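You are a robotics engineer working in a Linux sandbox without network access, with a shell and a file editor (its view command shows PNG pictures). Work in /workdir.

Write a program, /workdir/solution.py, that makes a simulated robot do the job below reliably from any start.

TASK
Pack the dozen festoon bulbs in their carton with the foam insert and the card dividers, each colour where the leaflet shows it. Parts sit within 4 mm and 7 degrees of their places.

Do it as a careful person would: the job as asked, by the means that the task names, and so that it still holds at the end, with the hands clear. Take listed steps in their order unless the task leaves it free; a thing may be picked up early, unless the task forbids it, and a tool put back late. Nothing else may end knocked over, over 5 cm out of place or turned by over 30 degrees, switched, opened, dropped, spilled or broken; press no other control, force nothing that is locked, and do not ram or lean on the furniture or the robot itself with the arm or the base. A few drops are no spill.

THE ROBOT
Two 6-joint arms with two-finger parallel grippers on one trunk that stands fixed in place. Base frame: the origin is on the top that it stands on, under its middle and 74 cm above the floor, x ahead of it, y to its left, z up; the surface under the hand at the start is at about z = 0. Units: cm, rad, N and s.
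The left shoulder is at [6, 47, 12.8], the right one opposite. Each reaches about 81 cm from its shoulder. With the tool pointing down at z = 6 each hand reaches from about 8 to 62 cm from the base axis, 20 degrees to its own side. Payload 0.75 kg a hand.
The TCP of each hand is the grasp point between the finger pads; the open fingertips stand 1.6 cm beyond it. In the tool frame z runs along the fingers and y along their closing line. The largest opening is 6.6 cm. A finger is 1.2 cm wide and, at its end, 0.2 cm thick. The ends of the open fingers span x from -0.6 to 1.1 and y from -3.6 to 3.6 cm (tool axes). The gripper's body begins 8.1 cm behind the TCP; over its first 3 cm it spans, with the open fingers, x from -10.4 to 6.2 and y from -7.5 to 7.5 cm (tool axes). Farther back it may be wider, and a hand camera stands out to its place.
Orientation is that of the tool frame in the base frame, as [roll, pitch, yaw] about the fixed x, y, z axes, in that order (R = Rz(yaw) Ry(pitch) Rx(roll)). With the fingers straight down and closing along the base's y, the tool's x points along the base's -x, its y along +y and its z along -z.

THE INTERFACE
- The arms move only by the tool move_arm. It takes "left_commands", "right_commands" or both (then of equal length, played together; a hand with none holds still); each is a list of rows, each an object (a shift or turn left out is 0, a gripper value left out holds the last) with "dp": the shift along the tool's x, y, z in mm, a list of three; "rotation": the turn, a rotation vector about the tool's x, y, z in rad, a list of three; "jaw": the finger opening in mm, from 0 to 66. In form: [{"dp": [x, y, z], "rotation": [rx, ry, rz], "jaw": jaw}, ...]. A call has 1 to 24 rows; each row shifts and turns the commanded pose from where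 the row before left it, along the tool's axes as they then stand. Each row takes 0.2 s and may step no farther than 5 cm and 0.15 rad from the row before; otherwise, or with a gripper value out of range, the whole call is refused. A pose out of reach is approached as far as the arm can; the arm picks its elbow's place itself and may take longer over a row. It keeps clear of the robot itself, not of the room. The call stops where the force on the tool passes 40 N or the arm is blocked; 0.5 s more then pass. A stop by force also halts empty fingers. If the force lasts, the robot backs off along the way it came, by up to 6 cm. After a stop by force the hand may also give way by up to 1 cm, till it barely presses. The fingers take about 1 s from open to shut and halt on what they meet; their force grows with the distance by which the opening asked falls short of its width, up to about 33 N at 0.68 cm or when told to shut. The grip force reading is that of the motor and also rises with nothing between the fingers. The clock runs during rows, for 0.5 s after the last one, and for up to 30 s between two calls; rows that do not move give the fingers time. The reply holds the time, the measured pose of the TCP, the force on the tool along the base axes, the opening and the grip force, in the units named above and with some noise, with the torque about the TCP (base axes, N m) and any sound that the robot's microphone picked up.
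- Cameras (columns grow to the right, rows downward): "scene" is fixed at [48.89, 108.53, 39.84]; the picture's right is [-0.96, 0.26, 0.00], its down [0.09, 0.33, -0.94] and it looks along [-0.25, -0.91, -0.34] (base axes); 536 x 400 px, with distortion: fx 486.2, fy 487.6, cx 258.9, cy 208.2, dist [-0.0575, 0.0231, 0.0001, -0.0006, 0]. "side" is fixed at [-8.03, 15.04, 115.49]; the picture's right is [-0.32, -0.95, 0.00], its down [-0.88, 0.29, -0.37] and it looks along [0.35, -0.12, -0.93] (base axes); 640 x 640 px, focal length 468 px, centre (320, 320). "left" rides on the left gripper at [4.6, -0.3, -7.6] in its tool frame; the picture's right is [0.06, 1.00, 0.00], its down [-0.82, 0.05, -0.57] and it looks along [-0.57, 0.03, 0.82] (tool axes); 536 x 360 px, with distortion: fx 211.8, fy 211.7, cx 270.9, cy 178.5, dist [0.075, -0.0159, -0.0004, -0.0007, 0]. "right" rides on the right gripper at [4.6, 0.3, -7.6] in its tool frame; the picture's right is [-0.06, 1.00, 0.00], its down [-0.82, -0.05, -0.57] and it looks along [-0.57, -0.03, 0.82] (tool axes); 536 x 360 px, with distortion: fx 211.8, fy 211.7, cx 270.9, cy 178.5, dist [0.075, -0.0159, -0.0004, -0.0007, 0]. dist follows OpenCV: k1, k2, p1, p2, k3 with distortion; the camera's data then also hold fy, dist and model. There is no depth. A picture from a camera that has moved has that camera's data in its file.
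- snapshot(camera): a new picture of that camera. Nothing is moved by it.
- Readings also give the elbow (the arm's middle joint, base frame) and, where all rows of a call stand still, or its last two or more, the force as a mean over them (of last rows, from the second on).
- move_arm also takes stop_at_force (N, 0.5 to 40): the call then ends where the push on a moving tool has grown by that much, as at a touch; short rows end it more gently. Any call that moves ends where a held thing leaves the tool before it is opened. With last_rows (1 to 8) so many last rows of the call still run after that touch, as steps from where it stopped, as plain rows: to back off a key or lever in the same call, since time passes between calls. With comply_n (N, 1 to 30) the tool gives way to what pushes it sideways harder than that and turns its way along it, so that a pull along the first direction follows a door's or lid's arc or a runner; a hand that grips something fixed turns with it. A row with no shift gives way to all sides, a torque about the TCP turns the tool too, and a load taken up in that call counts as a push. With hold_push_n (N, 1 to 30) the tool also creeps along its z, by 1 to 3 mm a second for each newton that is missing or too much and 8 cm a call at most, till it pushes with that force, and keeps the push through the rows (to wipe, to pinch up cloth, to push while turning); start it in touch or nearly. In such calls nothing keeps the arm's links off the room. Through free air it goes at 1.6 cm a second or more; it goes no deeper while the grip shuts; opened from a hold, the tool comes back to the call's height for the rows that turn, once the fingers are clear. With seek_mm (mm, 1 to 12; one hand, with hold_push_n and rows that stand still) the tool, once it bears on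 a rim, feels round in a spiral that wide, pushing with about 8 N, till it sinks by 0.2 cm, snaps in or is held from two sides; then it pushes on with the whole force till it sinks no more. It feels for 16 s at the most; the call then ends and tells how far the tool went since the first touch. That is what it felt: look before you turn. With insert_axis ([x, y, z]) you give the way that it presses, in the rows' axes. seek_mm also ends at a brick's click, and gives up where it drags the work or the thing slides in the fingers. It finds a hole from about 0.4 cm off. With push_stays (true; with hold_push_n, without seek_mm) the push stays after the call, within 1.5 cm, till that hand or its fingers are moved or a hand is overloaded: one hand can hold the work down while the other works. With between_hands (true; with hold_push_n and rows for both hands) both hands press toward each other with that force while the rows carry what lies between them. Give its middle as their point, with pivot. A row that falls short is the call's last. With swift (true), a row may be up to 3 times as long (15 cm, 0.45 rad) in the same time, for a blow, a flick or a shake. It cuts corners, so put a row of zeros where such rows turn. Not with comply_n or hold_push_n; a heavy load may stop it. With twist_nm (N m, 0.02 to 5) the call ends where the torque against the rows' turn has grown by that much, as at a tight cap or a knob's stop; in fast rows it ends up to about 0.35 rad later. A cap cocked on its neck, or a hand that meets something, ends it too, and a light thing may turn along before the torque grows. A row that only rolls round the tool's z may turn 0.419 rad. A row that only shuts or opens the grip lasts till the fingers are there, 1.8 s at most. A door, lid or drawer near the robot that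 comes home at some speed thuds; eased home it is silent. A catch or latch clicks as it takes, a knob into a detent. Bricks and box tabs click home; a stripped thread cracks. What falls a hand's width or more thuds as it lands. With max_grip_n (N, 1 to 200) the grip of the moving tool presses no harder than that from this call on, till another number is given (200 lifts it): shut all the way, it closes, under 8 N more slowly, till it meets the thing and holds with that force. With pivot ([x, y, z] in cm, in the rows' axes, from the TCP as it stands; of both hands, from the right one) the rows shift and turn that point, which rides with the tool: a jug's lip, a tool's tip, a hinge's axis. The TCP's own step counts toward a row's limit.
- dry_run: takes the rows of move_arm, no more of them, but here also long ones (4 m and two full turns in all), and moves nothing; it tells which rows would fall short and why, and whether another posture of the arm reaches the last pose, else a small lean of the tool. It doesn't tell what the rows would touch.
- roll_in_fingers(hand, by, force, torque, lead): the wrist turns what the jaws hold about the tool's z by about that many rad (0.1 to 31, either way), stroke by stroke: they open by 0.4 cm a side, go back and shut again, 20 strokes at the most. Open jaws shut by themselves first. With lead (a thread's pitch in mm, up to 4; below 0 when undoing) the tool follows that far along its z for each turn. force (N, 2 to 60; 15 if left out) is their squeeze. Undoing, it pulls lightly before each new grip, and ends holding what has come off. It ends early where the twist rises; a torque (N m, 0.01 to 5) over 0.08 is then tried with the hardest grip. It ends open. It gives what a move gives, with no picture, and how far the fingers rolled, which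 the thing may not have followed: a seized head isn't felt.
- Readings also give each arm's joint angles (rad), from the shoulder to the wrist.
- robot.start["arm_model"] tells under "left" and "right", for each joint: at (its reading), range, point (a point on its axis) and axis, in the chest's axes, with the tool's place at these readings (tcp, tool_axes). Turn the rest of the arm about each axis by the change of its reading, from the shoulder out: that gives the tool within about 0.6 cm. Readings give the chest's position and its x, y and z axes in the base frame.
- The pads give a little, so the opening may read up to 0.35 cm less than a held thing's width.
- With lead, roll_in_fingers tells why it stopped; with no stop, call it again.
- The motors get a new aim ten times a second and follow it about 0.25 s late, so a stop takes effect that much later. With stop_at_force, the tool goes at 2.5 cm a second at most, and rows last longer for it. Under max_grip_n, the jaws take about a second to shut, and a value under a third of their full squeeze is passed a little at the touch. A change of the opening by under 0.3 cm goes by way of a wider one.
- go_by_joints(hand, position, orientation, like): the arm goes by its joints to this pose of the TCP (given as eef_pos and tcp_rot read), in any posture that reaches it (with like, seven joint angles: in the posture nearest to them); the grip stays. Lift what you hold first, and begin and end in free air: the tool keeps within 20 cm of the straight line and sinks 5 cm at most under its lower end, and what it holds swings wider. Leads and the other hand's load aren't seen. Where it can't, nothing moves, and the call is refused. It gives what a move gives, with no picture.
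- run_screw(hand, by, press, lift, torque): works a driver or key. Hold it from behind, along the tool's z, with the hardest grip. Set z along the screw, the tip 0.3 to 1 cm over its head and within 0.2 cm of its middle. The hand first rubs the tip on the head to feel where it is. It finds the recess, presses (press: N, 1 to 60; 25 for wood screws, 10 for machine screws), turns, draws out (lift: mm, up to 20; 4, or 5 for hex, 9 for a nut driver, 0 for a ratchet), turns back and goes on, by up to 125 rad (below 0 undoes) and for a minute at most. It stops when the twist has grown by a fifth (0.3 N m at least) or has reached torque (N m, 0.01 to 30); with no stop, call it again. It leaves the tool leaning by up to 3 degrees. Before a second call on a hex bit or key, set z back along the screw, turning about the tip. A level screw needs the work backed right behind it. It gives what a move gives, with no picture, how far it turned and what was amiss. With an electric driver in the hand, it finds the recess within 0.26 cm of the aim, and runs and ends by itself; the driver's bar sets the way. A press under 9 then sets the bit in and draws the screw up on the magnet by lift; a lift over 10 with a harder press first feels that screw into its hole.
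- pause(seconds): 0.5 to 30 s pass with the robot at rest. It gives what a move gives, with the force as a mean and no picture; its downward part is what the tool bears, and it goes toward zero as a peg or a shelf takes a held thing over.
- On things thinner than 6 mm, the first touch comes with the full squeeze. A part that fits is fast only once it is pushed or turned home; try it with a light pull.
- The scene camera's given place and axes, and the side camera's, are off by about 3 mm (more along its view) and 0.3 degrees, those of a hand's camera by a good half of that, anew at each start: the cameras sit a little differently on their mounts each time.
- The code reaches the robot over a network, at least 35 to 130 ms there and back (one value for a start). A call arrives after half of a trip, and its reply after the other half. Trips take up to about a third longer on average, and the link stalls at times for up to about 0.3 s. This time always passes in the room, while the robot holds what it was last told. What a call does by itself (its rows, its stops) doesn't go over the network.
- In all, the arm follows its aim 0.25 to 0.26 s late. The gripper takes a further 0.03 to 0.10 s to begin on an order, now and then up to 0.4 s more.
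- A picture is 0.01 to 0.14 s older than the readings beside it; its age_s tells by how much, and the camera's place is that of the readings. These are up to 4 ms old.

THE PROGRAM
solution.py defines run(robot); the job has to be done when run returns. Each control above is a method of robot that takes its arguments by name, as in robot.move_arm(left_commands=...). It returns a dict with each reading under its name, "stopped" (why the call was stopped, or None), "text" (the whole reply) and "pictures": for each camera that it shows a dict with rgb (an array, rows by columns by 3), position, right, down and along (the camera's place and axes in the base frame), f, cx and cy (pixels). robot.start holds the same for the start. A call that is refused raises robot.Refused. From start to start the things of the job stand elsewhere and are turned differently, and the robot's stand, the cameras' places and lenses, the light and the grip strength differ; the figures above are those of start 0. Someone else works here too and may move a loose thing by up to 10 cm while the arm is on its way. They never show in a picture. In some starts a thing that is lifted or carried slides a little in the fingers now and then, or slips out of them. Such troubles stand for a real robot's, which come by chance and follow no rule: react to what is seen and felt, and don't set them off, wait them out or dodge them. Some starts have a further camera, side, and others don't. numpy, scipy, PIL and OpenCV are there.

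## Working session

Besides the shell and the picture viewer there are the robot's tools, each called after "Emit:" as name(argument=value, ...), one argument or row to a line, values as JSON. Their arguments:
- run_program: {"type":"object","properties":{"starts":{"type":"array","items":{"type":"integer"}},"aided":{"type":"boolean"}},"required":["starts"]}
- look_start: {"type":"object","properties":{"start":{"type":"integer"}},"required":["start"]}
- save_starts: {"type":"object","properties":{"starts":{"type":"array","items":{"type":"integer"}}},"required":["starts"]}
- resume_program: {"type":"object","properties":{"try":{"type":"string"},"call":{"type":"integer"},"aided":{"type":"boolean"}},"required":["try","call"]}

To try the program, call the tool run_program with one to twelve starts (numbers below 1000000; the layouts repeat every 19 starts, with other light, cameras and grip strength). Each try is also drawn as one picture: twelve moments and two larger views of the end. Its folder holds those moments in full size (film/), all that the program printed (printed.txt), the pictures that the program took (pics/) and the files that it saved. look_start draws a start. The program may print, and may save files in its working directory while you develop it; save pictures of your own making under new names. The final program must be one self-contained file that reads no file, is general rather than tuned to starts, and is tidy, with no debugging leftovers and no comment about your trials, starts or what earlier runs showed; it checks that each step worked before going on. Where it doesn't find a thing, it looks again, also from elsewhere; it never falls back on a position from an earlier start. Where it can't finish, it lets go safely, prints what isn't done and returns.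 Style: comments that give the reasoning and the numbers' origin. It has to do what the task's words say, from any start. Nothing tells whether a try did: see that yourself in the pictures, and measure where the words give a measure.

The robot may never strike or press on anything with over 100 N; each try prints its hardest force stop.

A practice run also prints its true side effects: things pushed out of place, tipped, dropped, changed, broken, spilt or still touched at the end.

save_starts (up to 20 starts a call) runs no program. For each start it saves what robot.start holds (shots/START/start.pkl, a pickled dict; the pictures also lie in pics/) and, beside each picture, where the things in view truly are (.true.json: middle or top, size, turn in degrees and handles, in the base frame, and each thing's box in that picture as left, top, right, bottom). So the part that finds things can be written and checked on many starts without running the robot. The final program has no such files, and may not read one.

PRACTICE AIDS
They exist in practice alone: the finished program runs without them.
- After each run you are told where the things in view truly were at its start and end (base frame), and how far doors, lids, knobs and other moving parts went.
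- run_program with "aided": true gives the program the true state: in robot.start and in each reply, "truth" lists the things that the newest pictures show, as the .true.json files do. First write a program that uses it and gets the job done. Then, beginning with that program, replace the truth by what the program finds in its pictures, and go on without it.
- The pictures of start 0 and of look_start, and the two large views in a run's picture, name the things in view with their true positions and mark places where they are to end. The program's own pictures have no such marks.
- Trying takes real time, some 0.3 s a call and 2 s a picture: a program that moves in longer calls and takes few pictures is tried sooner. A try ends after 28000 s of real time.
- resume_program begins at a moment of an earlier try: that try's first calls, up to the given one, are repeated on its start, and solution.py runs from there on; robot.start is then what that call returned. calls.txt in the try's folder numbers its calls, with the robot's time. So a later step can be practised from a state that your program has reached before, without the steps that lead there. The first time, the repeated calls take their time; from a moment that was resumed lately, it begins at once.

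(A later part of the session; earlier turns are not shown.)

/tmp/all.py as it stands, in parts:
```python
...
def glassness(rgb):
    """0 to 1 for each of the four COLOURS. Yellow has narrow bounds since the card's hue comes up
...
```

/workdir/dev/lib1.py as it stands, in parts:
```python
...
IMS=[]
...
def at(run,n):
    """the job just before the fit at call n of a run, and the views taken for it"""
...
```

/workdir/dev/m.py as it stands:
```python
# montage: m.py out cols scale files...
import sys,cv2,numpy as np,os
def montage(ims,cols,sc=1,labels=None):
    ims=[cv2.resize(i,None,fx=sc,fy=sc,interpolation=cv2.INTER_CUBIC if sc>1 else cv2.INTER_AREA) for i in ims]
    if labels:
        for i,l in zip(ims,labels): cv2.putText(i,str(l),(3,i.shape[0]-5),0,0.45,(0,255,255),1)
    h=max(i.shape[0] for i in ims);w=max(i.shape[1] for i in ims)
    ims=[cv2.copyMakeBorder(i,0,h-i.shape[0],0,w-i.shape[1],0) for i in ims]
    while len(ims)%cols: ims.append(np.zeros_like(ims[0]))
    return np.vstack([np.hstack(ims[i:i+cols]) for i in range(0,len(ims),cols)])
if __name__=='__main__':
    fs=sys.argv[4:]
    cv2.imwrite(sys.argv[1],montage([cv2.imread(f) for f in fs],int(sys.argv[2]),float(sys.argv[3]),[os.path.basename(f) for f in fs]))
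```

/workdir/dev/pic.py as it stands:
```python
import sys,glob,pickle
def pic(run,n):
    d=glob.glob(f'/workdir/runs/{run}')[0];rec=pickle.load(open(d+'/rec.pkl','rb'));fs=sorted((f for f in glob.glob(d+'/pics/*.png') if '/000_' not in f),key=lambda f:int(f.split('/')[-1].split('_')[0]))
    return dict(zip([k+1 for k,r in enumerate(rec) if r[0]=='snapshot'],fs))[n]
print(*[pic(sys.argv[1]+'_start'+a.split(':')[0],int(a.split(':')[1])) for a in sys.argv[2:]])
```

```bash
cd /workdir; cat src/60_hands.py; python3 dev/pic.py 023 80:425 80:424 80:670 82:436 82:435
```

```text
# ---------------------------------------------------------------------------
# Taking a part, lowering it into its place and letting go
# ---------------------------------------------------------------------------

CARRY = RIM + 2  # the height of a carried part's lowest point


def grip_at(point, axes, reach):
    """The tool's pose when this point lies between the pads, `reach` behind the fingertips."""
    return frame(point, axes) @ frame([-PAD_X, 0, reach - TIP_Z])


def backed(pose, way):
    return pose @ frame(-way * Z)


def stops_round(arm, pose):
    """Where the hand stops as it comes down to grip at this pose, and as it lifts."""
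    return [arm.leant(stop) for stop in (backed(pose, 10), backed(pose, 4), pose, raised(pose, 4), raised(pose, CARRY))]


def fingertips(opening):
    return np.array([[PAD_X, side * opening / 2, TIP_Z] for side in (-1, 1)])


class Hands(Scene):
    def __init__(self, robot):
        super().__init__(robot)
        self.site = Thing(self.belief, "site")  # where the held part is to end

    def workable(self, arm, gap, poses, opening, margin=1.0):
        """The least gap at these poses; below 0 also if one is out of reach."""
        least = np.inf
        for joints in map(arm.solve, poses):
            least = min(least, gap(joints, opening) if arm.allows(joints, margin) else -9)
            if least < -0.5:
                break
        return least

    def watch(self, worker, heading, poses):
        """Put the idle hand where its camera looks into the carton, clear of the other hand's poses.
        A hand's own camera sees a card only edge on, and a bulb nearly from above."""
        arm, stops = worker.other, [worker.solve(pose) for pose in poses]
        headings = np.sign(worker.shoulder[1]) * (heading + np.array([0, 0.2, -0.2, 0.4, 0.7]))
        options = [(heading, lean, way) for way in (34, 39, 46) for heading in headings for lean in (0.85, 0.7)]
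        pose = next(self.viewpoints(arm, apply(self.bench.pose(), 7 * Z), options, stops), arm.pose(None, arm.home))
        if norm(arm.miss(pose, [0 * Z, 9 * X])) > 2:
            self.travel(arm, pose)

    def take(self, arm, part, grip, opening, depth, doubts):
        """Grip a part, whose near side lies `depth` behind the fingertips, and lift it.
        It is looked at again at each stop, as someone may move it; the doubts are in the room's axes."""
        self.travel(arm, stops_round(arm, part.pose() @ grip)[0])
        for way in (depth + 0.8, 0, 0):
            view = self.picture(arm.name)
            if way and part in self.bulbs:
                self.spot_bulbs(view)
            share = part in self.things and self.refit([view], part, [doubts], frame(axes=part.pose()[:3, :3].T))
            if share < (0.7 if part is self.foam else FOUND):
                self.forget(part)
                raise Trouble(f"the {part.name} is not where it was")
            pose = part.pose() @ grip
            if way and self.workable(arm, self.clearance(arm, [part]), stops_round(arm, pose), opening, 0.5) < -0.3:
                raise Trouble(f"there is no room to grip the {part.name}")
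            with contextlib.suppress(OutOfReach):
                arm.steer(arm.leant(backed(pose, way)), fingertips(opening), 0.2 if way else 0.11)
            if norm(arm.miss(arm.leant(backed(pose, way)), fingertips(opening)), axis=1).max() > 0.6:
                raise Trouble(f"the fingers did not get round the {part.name}")
            if way:
                arm.jaws(opening)
        # Glass and foam are held firmly enough by well under the full 33 N.
        arm.jaws(0, 14 if part in self.bulbs else 20)
        part.put(arm, part.pose(), FIXED)
        arm.held, arm.gripped_at = part, arm.pose()
        self.check_hold(arm)
        self.refit([self.picture(arm.name)], part, [[0.07, 0.1, 0.07, 0.02, 0.005, 0.015]], inv(part.pose()) @ arm.pose())
        self.rise(arm)
        self.check_hold(arm)

    def check_hold(self, arm):
        # The pads give: a card reads 0.2, the foam 3.4 and a globe 4.3.
        part = arm.held
        if not 0.8 * part.shape.thickness - 0.16 < arm.opening < part.shape.thickness + 0.6:
            arm.held = None
            self.forget(part)
            raise Trouble(f"the {part.name} is not between the fingers")

    def rise(self, arm):
        """Straight up, slowly at first, until the fingers and what they hold are above the carton.
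        An empty hand goes 3 cm farther, to see what it has let go."""
        balls = np.r_[arm.balls(arm.joints)[13:], arm.load(arm.joints)]
        start, way = arm.pose(), CARRY + (0.3 if arm.held else 3.3) - (balls[:, 2] - balls[:, 3]).min()
        for height, pace in ((min(way - 1, 4), 1), (way, 1.8)):
            if height > 1:
                arm.slide(arm.leant(raised(start, height)), pace, free=height == way)

    def track(self, arm, turns=True):
        """Look at the held part, which may have slid between the pads. Tells how far it has turned."""
        self.check_hold(arm)
        part, before = arm.held, arm.held.pose()
        views, slid = [self.picture(hand.name) for hand in (arm, arm.other)], [0.4, 0.02, 0.6, 0.02, 0.1, 0.02]

        def refit(*doubts):
            pads = inv(part.pose()) @ arm.pose() @ frame([PAD_X, 0, 0.6])
            return self.refit(views, part, np.array(doubts) * [1, 1, 1, turns, turns, turns], pads)

        def swung(angle):
            self.belief.mean[part.slot][3:] = angle * arm.pose()[:3, 1] @ part.pose()[:3, :3]
            # Points count here, not shares: a neck that is turned out of sight misses none.
            return (refit(slid) > FOUND) * part.met / 200

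        if refit([0.02, 0.01, 0.02, 0.003, 0.004, 0.003], slid) < 0.5 and turns and part in self.bulbs:
            part.put(arm, part.pose(), FIXED)  # a globe can swing farther than edges are followed
            self.best_of(functools.partial(swung, angle) for angle in (0, -0.4, 0.4, -0.8, 0.8, -1.2, 1.2))
            part.put(arm, part.pose(), FIXED)
        return angle_between(before[:3, 2], part.pose()[:3, 2])

    def aim(self, arm, height, twist=FIXED):
        """The tool's pose that holds the part at this height above its site, moved by the twist."""
        return raised(self.site.pose() @ small_move(twist), height) @ inv(arm.held.pose()) @ arm.pose()

    def hold(self, arm, height, tolerance, twist=FIXED):
        feet = apply(inv(arm.pose()) @ arm.held.pose(), arm.held.shape.feet)
        arm.steer(self.aim(arm, height, twist), feet, tolerance)

    def sink(self, arm, pose):
        """Go down in short steps, and stop where the hand stays 0.7 cm behind: it then presses
        with about 15 N. Tells whether it got there."""
        start = arm.pose()
        change = six_of(inv(start) @ pose)
        count = int(norm(change[:3]) / 0.55) + 1
        for share in np.arange(1, count + 1) / count:
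            step = start @ small_move(share * change)
            arm.slide(step, free=False)
            if arm.pose()[2, 3] - step[2, 3] > 0.7:
                arm.slide(raised(arm.pose(), -0.1), free=False)
                return False
        return True

    def proud(self, part):
        """By how much the part's highest foot is above its site."""
        return apply(inv(self.site.pose()) @ part.pose(), part.shape.feet)[:, 2].max() - part.shape.feet[0][2]

    def let_go(self, arm, opening):
        part, arm.held = arm.held, None
        part.put(self.bench, self.site.pose(), FIXED)
        arm.jaws(opening)
        self.rise(arm)
        arm.jaws(OPEN)
        self.belief.doubt(self.carton.slot, [0.03, 0.03, 0, 0, 0, 0.002])  # its nest has some play

    def check_seat(self, part, doubts, play):
        """Look whether the part is on its site; from then on it counts as part of the carton."""
        part.put(self.bench, self.site.pose(), FIXED)
        if self.refit([self.picture(arm.name) for arm in self.arms], part, doubts) < FOUND:
            self.forget(part)
            raise Trouble(f"the {part.name} is not to be seen in its place")
        off = inv(self.site.pose()) @ part.pose()
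        if self.proud(part) > 0.35 or norm(off[:2, 3]) > play or norm(six_of(off)[3:]) > 0.1:
            raise Trouble(f"the {part.name} is not home")
        part.hang_on(self.carton)

    def put_back(self, arm):
        """Leave the held part where it was taken."""
        part = arm.held
        self.site.put(self.bench, arm.gripped_at @ part.on_parent(), FIXED)
        self.travel(arm, arm.leant(raised(arm.gripped_at, CARRY)))
        arm.steer(arm.leant(raised(arm.gripped_at, 4.5)), fingertips(0), 0.15)
        self.sink(arm, arm.gripped_at)
        self.let_go(arm, part.shape.thickness + 0.6)
        self.forget(part)

    def recover(self, unload=False):
        """After a step that failed, bring both hands into free air, with or without what they hold."""
        for arm in self.arms:
            if arm.held:
                arm.send([STILL] * 5)  # empty fingers need a second to shut
                with contextlib.suppress(Trouble):
                    self.check_hold(arm)
            if not arm.held and arm.opening < OPEN - 0.5:
                arm.jaws(arm.opening + 0.5)
            with contextlib.suppress(OutOfReach):  # the next way is planned from wherever it got
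                self.rise(arm)
            if arm.held and unload:
                self.put_back(arm)
            if not arm.held and arm.opening < OPEN - 0.2:
                arm.jaws(OPEN)

    def persist(self, step, *details, tries=15):
        """Repeat a step until it gives a result. Every fifth try begins with a new grip."""
        for count in range(tries):
            try:
                self.recover(unload=count % 5 == 0)
                result = step(*details)
                if result:
                    return result
            except (Trouble, self.robot.Refused) as trouble:
                print(f"Trying again: {trouble}.")
        return NoneTraceback (most recent call last):
  File "/workdir/dev/pic.py", line 5, in <module>
    print(*[pic(sys.argv[1]+'_start'+a.split(':')[0],int(a.split(':')[1])) for a in sys.argv[2:]])
            ~~~^^^^^^^^^^^^^^^^^^^^^^^^^^^^^^^^^^^^^^^^^^^^^^^^^^^^^^^^^^^
  File "/workdir/dev/pic.py", line 4, in pic
    return dict(zip([k+1 for k,r in enumerate(rec) if r[0]=='snapshot'],fs))[n]
           ~~~~~~~~~~~~~~~~~~~~~~~~~~~~~~~~~~~~~~~~~~~~~~~~~~~~~~~~~~~~~~~~~^^^
KeyError: 424
```

```bash
cd /workdir; cat src/70_job.py
```

```text
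# ---------------------------------------------------------------------------
# The job, in the leaflet's order
# ---------------------------------------------------------------------------

FOAM_TOP = FLOOR + FOAM[2]
DIVIDER_TOP = FOAM_TOP + SHORT[2]
# Ways to hold a bulb: how far from the globe's centre, its thickness there, the opening that goes round
# it, and how far (as a sine) the neck may point towards a pad. The last two are for one that lies awkwardly.
Hold = namedtuple("Hold", "along thickness opening slant")
SNUG, BY_CAP, WIDE = Hold(0, 2 * GLOBE, 5.5, 0.55), Hold(4, 2.6, 3.5, 0.2), Hold(0, 2 * GLOBE, OPEN, 0.8)
LOOSE = 4.75  # the opening that just lets go of a globe
BERTH = 11  # the controller keeps the open hand 4 cm off the arm's base, whose radius is 7


def globe_grip(centre, heading, lean, roll):
    """A shallow grip: the pads spread towards their roots, so a globe that slides goes deeper."""
    return grip_at(centre, tool_axes(heading, lean) @ rot(X * roll), 0.7)


def leeway(arm, pose, hold):
    """How far a grip may be moved away from the arm's base. Where both fingers are equally far
    from it, their edges can pinch the globe well beside its middle."""
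    even = hold is SNUG and abs(unit(arm.outward(pose[:3, 3])) @ pose[:3, 1]) < 0.08
    return 2.8 if even else (hold.opening - hold.thickness) / 2 - 0.25


class Job(Hands):
    def __init__(self, robot):
        super().__init__(robot)
        self.tried = []  # the tool's poses at which bulbs were to be gripped

    def overview(self, heading):
        """Pictures of the carton and the rack from all cameras, with the hands turned inwards by about the heading."""
        for arm in self.arms:
            side = np.sign(arm.shoulder[1])
            options = itertools.product(-side * np.array([heading, heading + 0.3]), (0.55, 0.4, 0.7, 0.25), (38, 33))
            self.look_at(arm, apply(self.bench.pose(), 9 * side * Y), options)
        return [self.picture(name) for name in self.fixed + ["left", "right"]]

    def find_bench(self):
        """Find the carton with its rack, tray and leaflet, and calibrate both arms on them."""
        views = [self.picture(name, self.robot.start) for name in self.fixed + ["left", "right"]]
        self.spot_bench(views)
        fresh = self.belief.mean.copy(), self.belief.cov.copy()

        def trial(order):
            for view in order:
                if view.camera.parent:
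                    self.spot_hand(view)
                self.fit([view], self.landmarks())
            return min(self.fit([view], self.landmarks()).get(self.carton, 0) for view in order if view.camera.parent)

        for heading in (0.9, 0.5, 1.3):
            views = self.overview(heading)
            self.spot_bench(views)
            if self.best_of(functools.partial(trial, order) for order in (views, views[::-1])) > 0.55:
                self.spot_leaflet(views)
                return True
            self.belief.mean, self.belief.cov = (array.copy() for array in fresh)
        raise Trouble("the carton was not found")

    def find_chart(self):
        """Read the colours off the leaflet until two views agree, since a bulb may stand before it."""
        arm, readings = self.right, []
        options = [(heading, lean, way) for way in (27, 33) for lean in (0.3, 0.1, 0.5) for heading in (0.7, 0.2, 1.1)]
        for pose in self.viewpoints(arm, apply(self.leaflet.pose(), CHART), options):
            self.travel(arm, pose)
            view = self.picture(arm.name)
            self.fit([view], self.landmarks())
            self.spot_bulbs(view)
            chart = self.read_chart(view)
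            if chart in readings:
                return chart
            if chart:
                readings.append(chart)
            else:
                self.spot_leaflet([view] + [self.picture(name) for name in self.fixed + ["left"]])
        raise Trouble("the leaflet could not be read")

    def choose(self, arm, part, grips, goals, opening):
        """The first of the grips (in the part's frame), and a goal for it, that the arm can make."""
        gap = self.clearance(arm, (part, arm.other))
        for room, grip, goal in itertools.product((0.5, 0.05), grips, goals):
            poses = [raised(pose, height) @ grip for pose in (part.pose(), goal) for height in (0, CARRY - pose[2, 3])]
            if self.workable(arm, gap, poses, opening) > room:
                return grip, goal, poses
        return None

    # The foam

    def find_foam(self):
        arm, bench = self.left, self.bench.pose()
        views = [self.picture(name) for name in self.fixed]
        for search in (None, [5, 48, 0], [-5, 60, 0], [20, 40, 0]):
            self.spot_foam(views)
            target = self.foam.pose()[:3, 3] if search is None else apply(bench, search)
            options = itertools.product((0, -0.6, 0.6), (0.1, 0.3, -0.2, 0.5), [30 if search is None else 38])
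            self.look_at(arm, target, options)
            view = self.picture(arm.name)
            for evidence in (views, [view]):
                self.spot_foam(evidence)
                if self.fit([view], self.landmarks()).get(self.foam, 0) > 0.75:
                    return
            views = [self.picture(name) for name in self.fixed]
        self.forget(self.foam)
        raise Trouble("the foam insert was not found")

    def pack_foam(self):
        arm, foam = self.left, self.foam
        if not arm.held:
            if foam not in self.things:
                self.find_foam()
            grips = [grip_at([a * PITCH, b * PITCH, FOAM[2]], tool_axes(heading), 1.1)
                     for b in (0, -1, 1) for a in (0, -1, 1) for heading in (-np.pi / 2, np.pi / 2)]
            goals = [self.carton.pose() @ frame(FLOOR * Z, rot(Z * turn)) for turn in (-np.pi / 2, np.pi / 2)]
            plan = self.choose(arm, foam, grips, goals, 4.8)
            if not plan:
                raise Trouble("the foam insert is out of reach")
            self.site.put(self.carton, plan[1], FIXED)
            self.watch(arm, 1.3, plan[2])
            self.take(arm, foam, plan[0], 5.5, 1.1, flat(0.1, 0.01))
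        # It has only 0.19 cm of play to each wall. So it goes in tilted: one corner enters well
        # inside, then moves out to its two walls, which leaves nearly twice the play for the rest.
        a, b, _ = np.sign(apply(inv(self.site.pose()), arm.shoulder))
        corner, tilt, rim = np.array([a, b, 0, 0, 0, 0]), np.array([0, 0, 0, -0.07 * b, 0.052 * a, 0]), RIM - FLOOR
        self.travel(arm, self.aim(arm, rim + 2.2, tilt - 0.3 * corner))
        self.track(arm)
        self.hold(arm, rim + 0.65, 0.2, tilt - 0.3 * corner)
        self.track(arm)
        self.hold(arm, rim + 0.55, 0.12, tilt + 0.08 * corner)
        through = self.sink(arm, self.aim(arm, rim - 0.7, tilt + 0.1 * corner)) and self.sink(arm, self.aim(arm, rim - 2))
        self.track(arm)
        if not through or self.proud(foam) > rim - 0.8:
            raise Trouble("the foam insert caught on the carton's rim")
        if self.sink(arm, self.aim(arm, 0.6)):
            self.track(arm)
            self.hold(arm, 0.5, 0.1)
            self.sink(arm, self.aim(arm, 0))
        self.let_go(arm, 4.8)
        self.check_seat(foam, [flat(0.12, 0.008), [0.15, 0.15, 0.8, 0.06, 0.06, 0.01]], 0.4)
        return True

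    # The dividers

    def slot(self, index):
        """Where a divider belongs: two long ones in the foam's grooves, three short ones across them."""
        middle = self.carton.pose() @ frame((inv(self.carton.pose()) @ self.foam.pose())[:3, 3] * X)
        if index < 2:
            return middle @ frame([(0.5 - index) * PITCH, 0, FOAM_TOP - GROOVE_DEPTH], rot(-Z * np.pi / 2))
        return middle @ frame([0, (index - 3) * PITCH, FOAM_TOP])

    def find_card(self, index):
        """Look for a divider that has left the fingers, in and round the slots that it was over."""
        card, views = self.cards[index], self.overview(0.9)[-2:]
        self.things.append(card)
        slots = [index] if index < 2 else range(index, 5)
        for pose in (self.rack.pose() @ frame([0, RACK_Y[index], RACK_FLOOR]), *map(self.slot, slots)):
            card.put(self.bench, pose, FIXED)
            if self.refit(views, card, [[0.2, 0.05, 0.05, 0.03, 0.005, 0.005], [0.8, 0.5, 0.8, 0.3, 0.08, 0.05]]) > 0.55:
                return
        self.forget(card)
        raise Trouble(f"the {card.name} was not found")

    def take_card(self, index):
        """Where the left hand does not reach a short divider's slot, it leaves the card in a
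        nearer one, and the right hand takes it on from there."""
        card, long = self.cards[index], index < 2
        if card not in self.things:
            self.find_card(index)
        # The fingers go between the slots, where there is room for them in the carton.
        tops = [[-a * PITCH, 0, LONG[2]] for a in (0.5, 1.5)] if long else [SHORT * Z]
        ways = [(self.left, index), (self.right, index)]
        if not long and self.in_carton(card.pose()[:3, 3]):
            # They centre it as they close: a long divider that is pushed against a wall would be lifted too.
            aside = (inv(self.carton.pose()) @ card.pose())[1, 3]
            tops[0][1] = np.clip(PITCH * round(aside / PITCH) - aside, -0.2, 0.2)
        elif not long:
            ways += [(self.left, slot) for slot in range(index + 1, 5)]
        grips = [grip_at(top, tool_axes(0, lean), 2.0) for top in tops for lean in (0.3, 0.45, 0.55)]
        for arm, slot in ways:
            plan = self.choose(arm, card, grips, [self.slot(slot)], 1.6)
            if plan:
                self.site.put(self.carton, plan[1], FIXED)
                self.watch(arm, 0.8 if long else 1.3, plan[2])
                self.take(arm, card, plan[0], 1.6, 2.0, [0.05, 0.03, 0, 0.01, 0, 0])
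                return arm
        raise Trouble(f"the {card.name} is out of reach")

    def pack_card(self, index):
        card = self.cards[index]
        arm = card.parent if card.parent in self.arms else self.take_card(index)
        seat = (inv(self.carton.pose()) @ self.site.pose())[2, 3]
        mouth = (FOAM_TOP if index < 2 else DIVIDER_TOP) - seat
        # Askew by 0.25 rad, its ends pass the rim with 0.45 cm or more to spare, instead of 0.19.
        askew = max(([0, 0, 0, 0, 0, turn] for turn in (-0.25, 0.25)), key=lambda twist: arm.solve(self.aim(arm, 0, twist))[2])
        self.travel(arm, self.aim(arm, CARRY - seat, askew))
        self.track(arm)
        self.hold(arm, RIM + 0.6 - seat, 0.2, askew)
        if not self.sink(arm, self.aim(arm, max(mouth + 0.65, RIM - 2 - seat), askew)):
            raise Trouble(f"the {card.name} caught on the carton's rim")
        self.hold(arm, mouth + 0.65, 0.2)
        self.track(arm)
        self.hold(arm, mouth + 0.35, 0.1)
        self.sink(arm, self.aim(arm, 0))
        self.track(arm)
        if self.proud(card) > 0.6 * mouth:
            raise Trouble(f"the {card.name} did not enter its slot")
        self.let_go(arm, 1.6)
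        for part in [self.foam] + self.cards[:index]:  # they may have been pushed about within their play
            self.belief.doubt(part.slot, [0.04, 0.04, 0, 0, 0, 0.002])
        self.check_seat(card, [[0.12, 0.08, 0.02, 0.02, 0.001, 0.006], [0.2, 0.2, 0.8, 0.05, 0.06, 0.01]], 0.45)
        return norm(self.site.pose()[:3, 3] - self.slot(index)[:3, 3]) < 1

    # The bulbs

    def survey(self, wanted):
        """Look round with the right hand until loose bulbs of all these colours are known."""
        arm, bench = self.right, self.bench.pose()

        def missing():
            return Counter(wanted) - Counter(bulb.shape.colour for bulb in self.loose_bulbs())

        def covered(camera):
            return self.sees(view, unseen, 2, camera) & (norm(unseen - camera[:3, 3], axis=1) < 37)

        if not missing():
            return
        self.travel(self.left, self.left.pose(None, self.left.home))
        unseen = apply(bench, np.mgrid[-36:WALL_AHEAD:3, WALL_RIGHT + 3:28:3, 4:5].reshape(3, -1).T)
        unseen = np.r_[unseen, unseen]  # each place gets two chances
        gap = self.clearance(arm)
        poses = [bench @ frame([x, y, 22], tool_axes(heading, lean)) for x, y, heading, lean in itertools.product(
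            range(-24, 25, 8), range(-44, 9, 13), (-0.8, 0, 1.57), (0, 0.35))]
        poses = [pose for pose in poses if self.workable(arm, gap, [pose], OPEN) > 3]
        for _ in range(16):
            view = self.picture(arm.name)
            self.fit([view], self.landmarks())
            self.spot_bulbs(view)
            if not missing():
                return
            seen = np.flatnonzero(covered(view.camera.pose()))
            unseen = np.delete(unseen, seen[np.unique(unseen[seen], axis=0, return_index=True)[1]], axis=0)
            self.travel(arm, poses.pop(np.argmax([covered(pose @ arm.mount).sum() for pose in poses])))

    def strain(self, arm, pose):
        """A small penalty for a twisted wrist, in cm of room."""
        return abs(arm.solve(pose)) @ [0, 0, 0, 0.15, 0, 0.05]

    def bulb_grips(self, arm, bulb, tilts, hold):
        """Poses that grip the bulb, for all headings and these leans and rolls, each with its merit."""
        gap, place = self.clearance(arm, (bulb, arm.other)), bulb.pose() @ frame(-hold.along * Z)
        out = unit(arm.outward(place[:3, 3]))
        for heading, (lean, roll) in itertools.product(np.arctan2(out[1], out[0]) + np.arange(24) * np.pi / 12, tilts):
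            pose = globe_grip(place[:3, 3], heading, lean, roll)
            cap = -place[:3, 2] @ pose[:3, :3]
            # The pads stay off the neck, and the bulb's other end does not point up into the hand.
            if abs(cap[1]) > hold.slant or (cap[2] if hold.along else -cap[2]) > 0.3:
                continue
            lacking, tries = max(BERTH - arm.berth(pose), 0), sum(norm(pose - tried) < 0.7 for tried in self.tried)
            if lacking < leeway(arm, pose, hold) and tries < 3:
                room = self.workable(arm, gap, [frame(lacking * out) @ pose], hold.opening)
                # Leant by 0.35 rad to the bulb, the hand's camera sees the cap past the globe.
                flaws = self.strain(arm, pose) + abs(cap[0] - 0.35) + 2 * abs(cap[1]) + 2 * lacking + tries
                if room > 0.15:
                    yield min(room, 1.2) - flaws, bulb, pose

    def permitted(self, arm, bulb, pose, hold):
        """The pose, moved away from the arm's base as far as the controller demands, or None if the
        way there and back is not free."""
        gap, out = self.clearance(arm, (bulb, arm.other)), unit(arm.outward(pose[:3, 3]))
        shifts = np.arange(0, leeway(arm, pose, hold) + 0.1, 0.1)
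        spare = 0.1 if shifts[-1] > 1 else 0.4  # a pinch cannot afford more

        def accepted(shift):
            stops = stops_round(arm, frame((shift - spare) * out) @ pose)
            return min(map(arm.berth, stops)) > BERTH + 4 or arm.accepts(stops)

        for shift in shifts[0 if accepted(0) else bisect.bisect(shifts, False, 1, key=accepted):][:1]:
            stops = stops_round(arm, frame(shift * out) @ pose)
            if self.workable(arm, gap, stops, hold.opening, 0.75) > 0.15:
                return stops[2]
        return None

    def in_cell(self, cell):
        place = apply(self.foam.pose(), cell)
        return [bulb for bulb in self.loose_bulbs() if norm((bulb.pose()[:3, 3] - place)[:2]) < PITCH / 2]

    def turned_for_cell(self, arm, grip, cell, margin=1.0):
        """The bulb's pose in its cell, or None, and how far above that the fingers have to let go.
        They fit beside it only along a diagonal, and only until the cap is about 1 cm in its hole.
        The hole's play lets it tip by 0.05 rad, which takes a finger 0.3 cm away from a high wall."""
        gap, options = self.clearance(arm, (*self.in_cell(cell), self.foam, arm.other)), [(np.inf, None, np.inf)]
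        for diagonal, tip in itertools.product(np.arange(1, 8, 2) * np.pi / 4, (0, -0.05, 0.05)):
            axes = rot(Z * diagonal) @ rot(Y * tip) @ rot(-Z * np.arctan2(grip[1, 1], grip[0, 1]))
            goal = self.foam.pose() @ frame(cell, axes) @ frame(STEM * Z)
            for height in (3.3, 2.2, 2.0, 1.9, 1.8, 1.7, 1.6):
                if self.workable(arm, gap, [raised(goal, height) @ grip], LOOSE, margin) < 0.5 * margin - 0.4:
                    break
                if height < FOAM[2]:
                    options.append((height + 3 * abs(tip) + self.strain(arm, goal @ grip), goal, height))
        return min(options, key=lambda option: option[0])[1:]

    def turned_for_table(self, arm, bulb, grip, tilt):
        """A pose, standing or lying, in which the bulb can be left where the right hand reaches it well, or None."""
        gap, bench = self.clearance(arm, (bulb, arm.other)), self.bench.pose()
        spots = apply(bench, np.mgrid[-24:WALL_AHEAD - 8:3, WALL_RIGHT + 10:10:3, 1:2].reshape(3, -1).T)
        free = np.min([thing.shape.distance(apply(inv(thing.pose()), spots))
                       for thing in self.things if thing not in (self.bench, bulb)], axis=0) - (4.5 if tilt == 0 else 6.5)
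        to_wall = apply(inv(bench), spots)[:, 1] - WALL_RIGHT
        merit = np.minimum(free, 4.5) + 0.2 * np.minimum(to_wall, 25) - 0.2 * abs(norm(self.right.outward(spots), axis=1) - 38)
        axes = bulb.pose()[:3, :3]
        axes = rot(unit(np.cross(Z, axes[:, 2])) * (tilt - angle_between(Z, axes[:, 2]))) @ axes
        for spot in spots[free > 0][np.argsort(-merit[free > 0])][:90:2]:
            goals = [frame(np.r_[spot[:2], GLOBE if tilt else STEM], rot(Z * turn) @ axes) for turn in np.arange(12) * np.pi / 6]
            # A lying bulb is easiest to stand up if its cap points away from the shoulder.
            for goal in sorted(goals, key=lambda goal: self.strain(arm, goal @ grip) + goal[:3, 2] @ unit(self.right.outward(spot))):
                if (self.workable(arm, gap, [raised(goal, height) @ grip for height in (2, CARRY)], OPEN) > 1.9
                        and arm.allows(arm.solve(goal @ grip)) and arm.berth(goal @ grip) > BERTH + 3):
                    return goal
        return None

    def take_bulb(self, bulbs, cell=None):
        """Take the handiest of these bulbs. One that lies, or that cannot be gripped as the cell needs
        it, is bound for a free place on the table first: standing if that can be done, else lying."""
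        plain = list(itertools.product((0.2, 0.35, 0.5, 0.65), [0]))
        rolled = list(itertools.product((-0.2, 0.05, 0.2, 0.35, 0.5, 0.65, 0.8), (0, -0.1, 0.1, -0.2, 0.2)))
        any_way = list(itertools.product(0.15 * np.arange(-6, 7), 0.15 * np.arange(-3, 4)))
        standing = [bulb for bulb in bulbs if bulb.pose()[2, 2] > 0.97]

        def plans(arm, bulbs, tilts, hold=SNUG):
            grips = sorted((grip for bulb in bulbs for grip in self.bulb_grips(arm, bulb, tilts, hold)), key=lambda grip: -grip[0])
            poses = ((bulb, self.permitted(arm, bulb, pose, hold)) for _, bulb, pose in grips[:60])
            return ((bulb, inv(bulb.pose()) @ pose) for bulb, pose in poses if pose is not None)

        def options():
            arm = self.right
            for tilts, drop, margin in ((plain, 1.75, 1), (rolled, 1.95, 1), (rolled, 2.25, 0.8)) if cell else ():
                tilts = [tilt for tilt in tilts if self.turned_for_cell(arm, globe_grip(0 * Z, 0, *tilt), cell, margin)[1] < drop]
                for bulb, grip in plans(arm, standing, tilts):
                    yield arm, bulb, SNUG, grip, self.foam, self.turned_for_cell(arm, grip, cell, margin)[0]
            for (tilt, hold), arm in itertools.product([(0, SNUG), (LYING, SNUG), (LYING, BY_CAP), (LYING, WIDE)], self.arms[::-1]):
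                for bulb, grip in itertools.islice(plans(arm, set(bulbs) - set(standing) if tilt else bulbs, any_way, hold), 12):
                    yield arm, bulb, hold, grip, self.bench, self.turned_for_table(arm, bulb, grip, tilt)

        for arm, bulb, hold, grip, ground, goal in options():
            if goal is not None:
                bulb.shape.thickness = hold.thickness
                self.site.put(ground, goal, FIXED)
                self.tried.append(bulb.pose() @ grip)
                self.watch(arm, 1.0, [raised(pose, height) @ grip for pose in (bulb.pose(), goal) for height in (0, 10)])
                self.take(arm, bulb, grip, hold.opening, 3.0, [0.3] * 3 + ([0] * 3 if bulb in standing else [0.02, 0.02, 0.1]))
                return arm
        for bulb in bulbs:  # so that they are looked for again
            self.forget(bulb)
        raise Trouble(f"the {bulbs[0].name} is out of reach")

    def set_down(self, arm):
        bulb, tilts = arm.held, (0, LYING) if self.site.pose()[2, 2] > 0.9 else (LYING,)
        goals = (self.turned_for_table(arm, bulb, inv(bulb.pose()) @ arm.pose(), tilt) for tilt in tilts)
        goal = next((goal for goal in goals if goal is not None), None)
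        if goal is None:
            self.put_back(arm)
            return
        self.site.put(self.bench, goal, FIXED)
        self.travel(arm, self.aim(arm, CARRY))
        self.hold(arm, 1.5, 0.3)
        if self.track(arm) < 0.15:  # else it has turned between the pads, and needs a new plan
            self.hold(arm, 0.6, 0.2)
            self.sink(arm, self.aim(arm, -0.1))
            self.let_go(arm, bulb.shape.thickness + 1)

    def check_bulb(self, bulb, cell):
        """Whether it is home. If not, it counts as loose, wherever it is seen."""
        self.site.put(self.foam, self.foam.pose() @ frame(cell + STEM * Z), FIXED)
        try:
            self.check_seat(bulb, [[0.2, 0.2, 0.1, 0, 0, 0], [0.5, 0.5, 1.5, 0, 0, 0]], 0.7)
        except Trouble as trouble:
            print(f"Looking again: {trouble}.")
            self.forget(bulb)
            self.spot_bulbs(self.picture(self.right.name))
            return False
        bulb.put(self.carton, bulb.pose(), FIXED)
        return True

    def pack_bulb(self, colours, cell):
        """Put a bulb of the first of the colours that are still wanted into this cell."""
        arm = next((arm for arm in self.arms if arm.held), None)
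        if not arm:
            for bulb in self.in_cell(cell):  # left there by an earlier try
                self.look_at(self.right, bulb.pose()[:3, 3], itertools.product((0.9, 0.3, 1.5), (0, 0.2, 0.4, 0.6), [19]))
                if bulb.shape.colour == colours[0] and self.check_bulb(bulb, cell):
                    return True
            strays = [bulb for bulb in self.loose_bulbs() if self.in_carton(bulb.pose()[:3, 3])]
            if not strays:
                self.survey(colours)
            bulbs = strays[:1] or [bulb for bulb in self.loose_bulbs() if bulb.shape.colour == colours[0]]
            if not bulbs:
                raise Trouble(f"no {COLOURS[colours[0]]} bulb was found")
            arm = self.take_bulb(bulbs, cell if bulbs[0].shape.colour == colours[0] else None)
        bulb = arm.held
        plans = (self.turned_for_cell(arm, inv(bulb.pose()) @ arm.pose(), cell, margin) for margin in (1, 0.6))
        goal, height = next((plan for plan in plans if plan[0] is not None), (None, None))
        if goal is None or self.site.parent is self.bench:
            self.set_down(arm)
            return False
        self.site.put(self.foam, goal, FIXED)
        self.travel(arm, arm.leant(self.aim(arm, CARRY - FLOOR)))
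        # If it has turned between the pads, the plan is made anew.
        if self.track(arm) > 0.06:
            return False
        self.hold(arm, FOAM[2] + 0.7, 0.25)
        if self.track(arm) > 0.15:
            return False
        self.hold(arm, FOAM[2] + 0.3, 0.08)
        self.sink(arm, self.aim(arm, height))
        self.track(arm, turns=False)  # the cap is out of sight now
        if self.proud(bulb) > max(FOAM[2] - 0.2, height + 0.3):
            raise Trouble(f"the {bulb.name} did not enter its hole")
        self.let_go(arm, LOOSE)  # it slides down the rest of the hole
        return self.check_bulb(bulb, cell)

    def steps(self, chart):
        """What there is to pack, each with the method that does it and its details."""
        yield "the foam insert", self.pack_foam
        for index, card in enumerate(self.cards):
            yield f"a {card.name}", self.pack_card, index
        for index, (row, column) in enumerate(itertools.product((1, 0, -1), (1.5, 0.5, -0.5, -1.5))):
            side = np.sign((inv(self.bench.pose()) @ self.foam.pose())[1, 0])  # the foam may lie either way round
            yield f"a {COLOURS[chart[index]]} bulb", self.pack_bulb, chart[index:], [side * column * PITCH, -side * row * PITCH, 0]

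    def park(self):
        for arm in self.arms:
            self.travel(arm, arm.pose(None, arm.home))
        return True


def run(robot):
    job, undone = Job(robot), []
    chart = job.persist(job.find_bench, tries=2) and job.persist(job.find_chart, tries=3)
    for what, *step in job.steps(chart) if chart else ():
        # A missing bulb does not hold up the others, but nothing goes in on top of a missing foam or divider.
        if undone and "bulb" not in undone[0] or not job.persist(*step):
            undone.append(what)
    if not job.persist(job.park, tries=3):
        print("The hands could not be taken clear.")
    if not chart:
        print("Nothing is packed.")
    else:
        print(f"Not packed: {', '.join(undone)}." if undone else "The carton is packed.")
```

```bash
cd /workdir; F=$(python3 dev/pic.py 023 80:425 80:670 82:436); echo $F; python3 dev/m.py /tmp/a.png 2 1.5 $F runs/023_start80/o0425_right.jpg
```

```text
/workdir/runs/023_start80/pics/470_right.png /workdir/runs/023_start80/pics/724_right.png /workdir/runs/023_start82/pics/481_right.png
```

View /tmp/a.png

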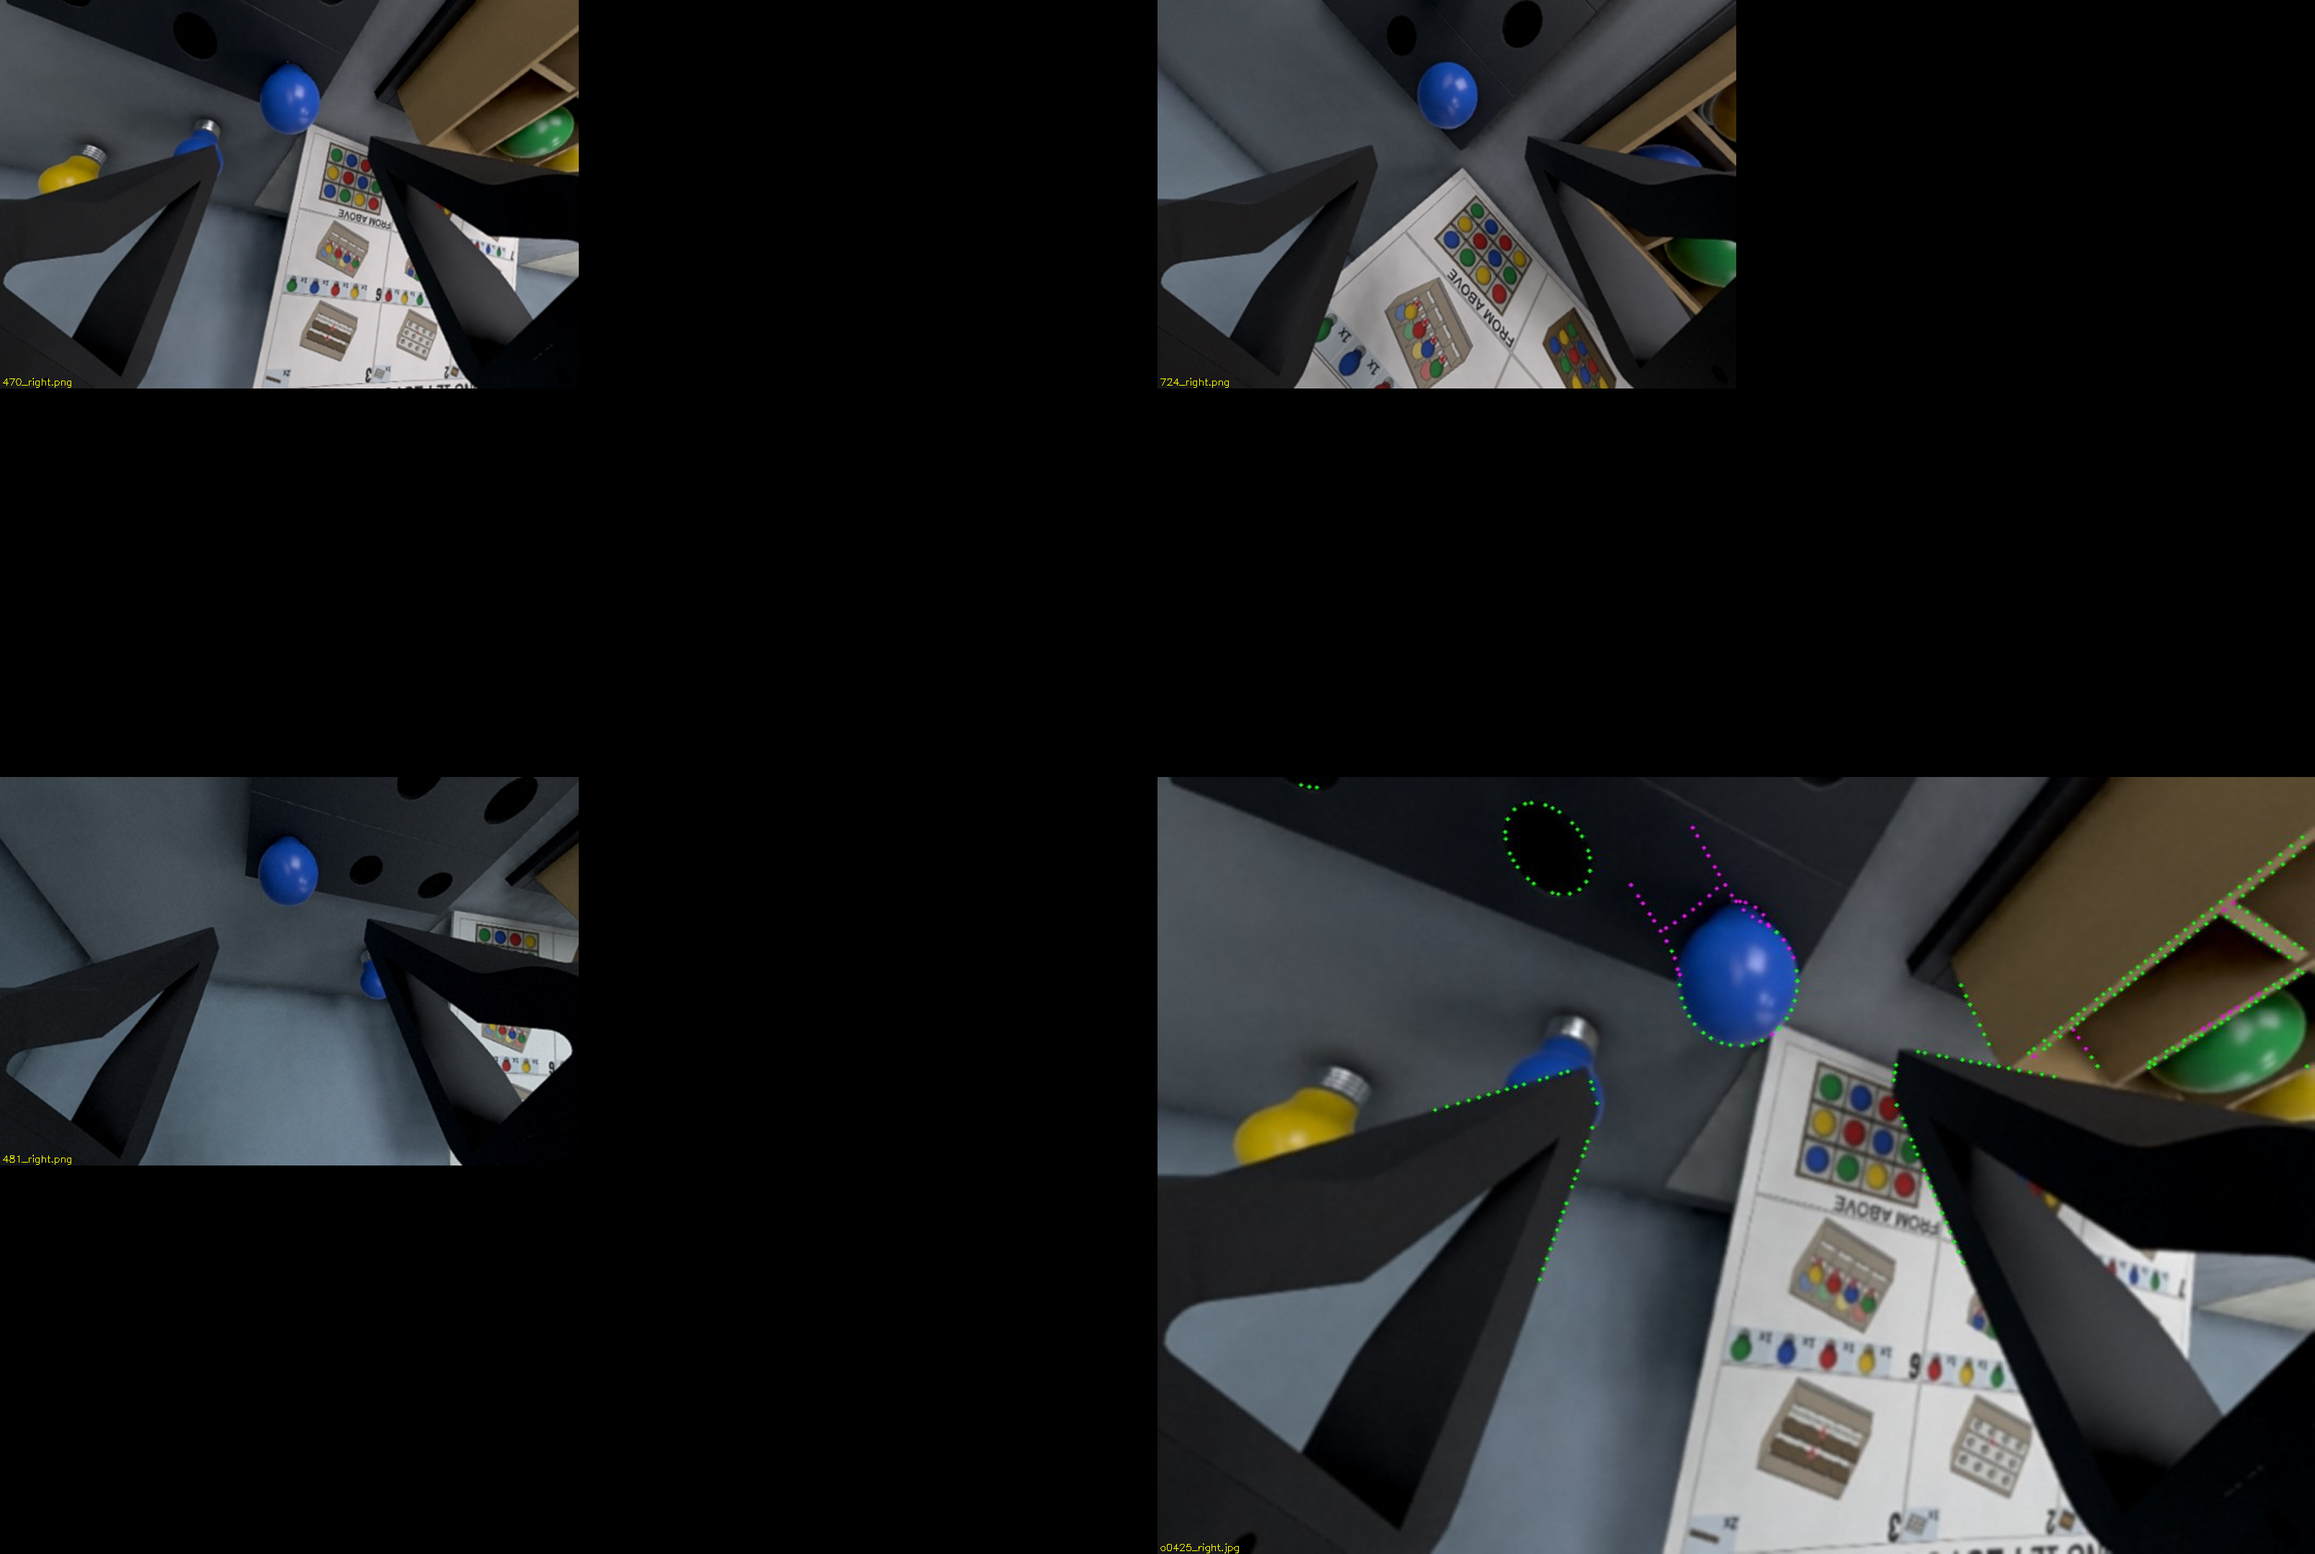

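```bash
cd /workdir/dev; cat > t40.py <<'E'
from lib1 import *
for run,n in (('023_start80',425),('023_start80',670),('023_start82',436)):
    J,V=at(run,n);v=V[0]
    g=glassness(v.rgb)[...,3]
    hsv=cv2.cvtColor(v.rgb+4,cv2.COLOR_RGB2HSV)
    print(run,n,J.casts['right'])
    for x in range(225,310,6): print(x,v.rgb[80,x].round(),hsv[80,x].round(2),g[80,x].round(2))
    IMS.append(np.hstack([v.rgb[:,:,::-1].clip(0,255),np.repeat(g[...,None],3,2)*255]).astype('u1'))
cv2.imwrite('/tmp/a.png',np.vstack(IMS))
E
OMP_NUM_THREADS=1 python3 t40.py; cat ../src/25_globes.py
```

```text
023_start80 425 [1.013 0.992 0.995]
225 [15. 18. 24.] [216.38   0.33  28.18] 0.04
231 [14. 17. 23.] [217.78   0.32  27.  ] 0.0
237 [11. 15. 20.] [215.06   0.36  23.71] 0.25
243 [ 2. 16. 50.] [222.84   0.88  53.53] 1.0
249 [  2.  46. 119.] [217.41   0.95 122.95] 1.0
255 [ 12.  60. 145.] [218.35   0.9  148.68] 1.0
261 [ 22.  69. 161.] [219.65   0.84 164.82] 1.0
267 [ 32.  76. 171.] [220.85   0.8  174.7 ] 1.0
273 [ 62.  95. 186.] [223.99   0.65 190.12] 1.0
279 [ 84. 112. 200.] [225.25   0.57 204.22] 1.0
285 [ 34.  83. 187.] [220.7    0.8  190.63] 1.0
291 [ 38.  79. 168.] [221.09   0.76 171.78] 1.0
297 [27. 29. 35.] [223.14   0.2   38.77] 0.0
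303 [42. 45. 50.] [221.05   0.14  53.57] 0.0
309 [79. 83. 89.] [216.21   0.1   92.62] 0.0
023_start80 670 [1.013 0.992 0.995]
225 [24. 28. 33.] [210.64   0.25  37.25] 0.0
231 [14. 18. 22.] [209.72   0.31  25.97] 0.0
237 [14. 17. 21.] [211.5    0.27  25.11] 0.0
243 [18. 40. 87.] [221.01   0.76  91.48] 1.0
249 [ 4. 39. 99.] [217.91   0.92 102.91] 1.0
255 [ 11.  50. 123.] [219.16   0.88 127.44] 1.0
261 [ 23.  61. 141.] [220.75   0.81 144.89] 1.0
267 [ 54.  83. 162.] [224.22   0.65 165.62] 1.0
273 [ 41.  76. 163.] [222.68   0.73 167.33] 1.0
279 [127. 145. 214.] [227.45   0.4  217.59] 0.56
285 [ 94. 119. 200.] [226.12   0.52 204.33] 1.0
291 [ 30.  77. 175.] [220.64   0.81 179.34] 1.0
297 [18. 22. 36.] [225.68   0.46  39.65] 1.0
303 [22. 25. 31.] [223.48   0.25  34.89] 0.0
309 [25. 28. 34.] [222.07   0.23  38.44] 0.0
023_start82 436 [0.969 1.008 1.023]
225 [42. 48. 53.] [206.91   0.2   57.08] 0.0
231 [ 9. 14. 20.] [212.33   0.44  24.02] 0.91
237 [ 3.  7. 14.] [217.78   0.6   17.97] 0.75
243 [ 9. 35. 86.] [219.9    0.86  89.85] 1.0
249 [  8.  45. 114.] [219.24   0.9  118.09] 1.0
255 [ 15.  54. 130.] [219.57   0.86 134.28] 1.0
261 [ 28.  63. 142.] [221.63   0.78 145.66] 1.0
267 [ 49.  77. 154.] [223.67   0.66 157.84] 1.0
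273 [127. 142. 201.] [227.71   0.36 204.66] 0.24
279 [ 48.  81. 162.] [222.64   0.69 166.07] 1.0
285 [ 23.  70. 161.] [219.68   0.83 165.29] 1.0
291 [ 21.  62. 140.] [219.44   0.83 144.22] 1.0
297 [20. 22. 28.] [226.78   0.26  32.18] 0.0
303 [22. 26. 30.] [208.7    0.25  34.21] 0.0
309 [22. 26. 31.] [211.01   0.24  34.67] 0.0


def find_globes(view):
    """Round patches of the bulbs' colours: the colour, the ray to the middle and the angle to the rim."""
    glass, rng, found = glassness(view.rgb), np.random.default_rng(0), []
    turn = np.arange(60) * 2.4  # a sunflower's seeds sample a disc evenly
    disc = np.sqrt(np.arange(60) / 70)[:, None] * np.c_[np.cos(turn), np.sin(turn)]
    for colour in range(len(COLOURS)):
        # Blur carries a hue out over a dark ground: the rim is where the colour has half its strength.
        strength = np.ptp(view.rgb, axis=2) * (glass[..., colour] > 0.5)
        mask = np.uint8(strength > 0.45 * cv2.dilate(strength, np.ones((5, 5))))
        mask = cv2.morphologyEx(mask, cv2.MORPH_OPEN, np.ones((3, 3), np.uint8))
        outlines = cv2.findContours(mask, cv2.RETR_EXTERNAL, cv2.CHAIN_APPROX_NONE)[0]
        cv2.drawContours(mask, outlines, -1, 1, cv2.FILLED)  # over the white glints
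        for outline in outlines:
            rays = view.rays(outline[:, 0])[view.shows(outline[:, 0])]
            while len(rays) > 25:
                # The rays that graze a ball form a cone, which any three of them define.
                a, b, c = rays[rng.integers(len(rays), size=(3, 400))]
                axes = unit(np.cross(b - a, c - a))
                axes *= np.sign((axes * a).sum(1))[:, None]
                angles = np.arccos((axes * a).sum(1).clip(0.7, 0.9995))
                off = np.arccos((axes @ rays.T).clip(-1, 1)) - angles[:, None]
                on_rim = abs(off) < 0.003 + 0.006 * angles[:, None]
                first = unit(np.cross(axes, a))
                across = np.stack([first, np.cross(axes, first)], 1)
                inside = view.project(axes[:, None] + np.tan(angles)[:, None, None] * (disc @ across))
                filled = sample(mask, inside).mean(1)
                best = np.argmax(on_rim.sum(1) * filled * (filled > 0.55))
                around = across[best] @ rays[on_rim[best]].T
                if filled[best] <= 0.55 or len(set(np.arctan2(*around) // (np.pi / 12))) < 11:  # of 24 sectors
                    break
                axis = np.linalg.lstsq(rays[on_rim[best]], np.ones(on_rim[best].sum()), rcond=None)[0]
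                found.append((colour, unit(axis), np.arccos(min(1 / norm(axis), 0.9999)) + 0.0015))  # to the pixels' rim
                rays = rays[off[best] > 0.012]
    return found
```

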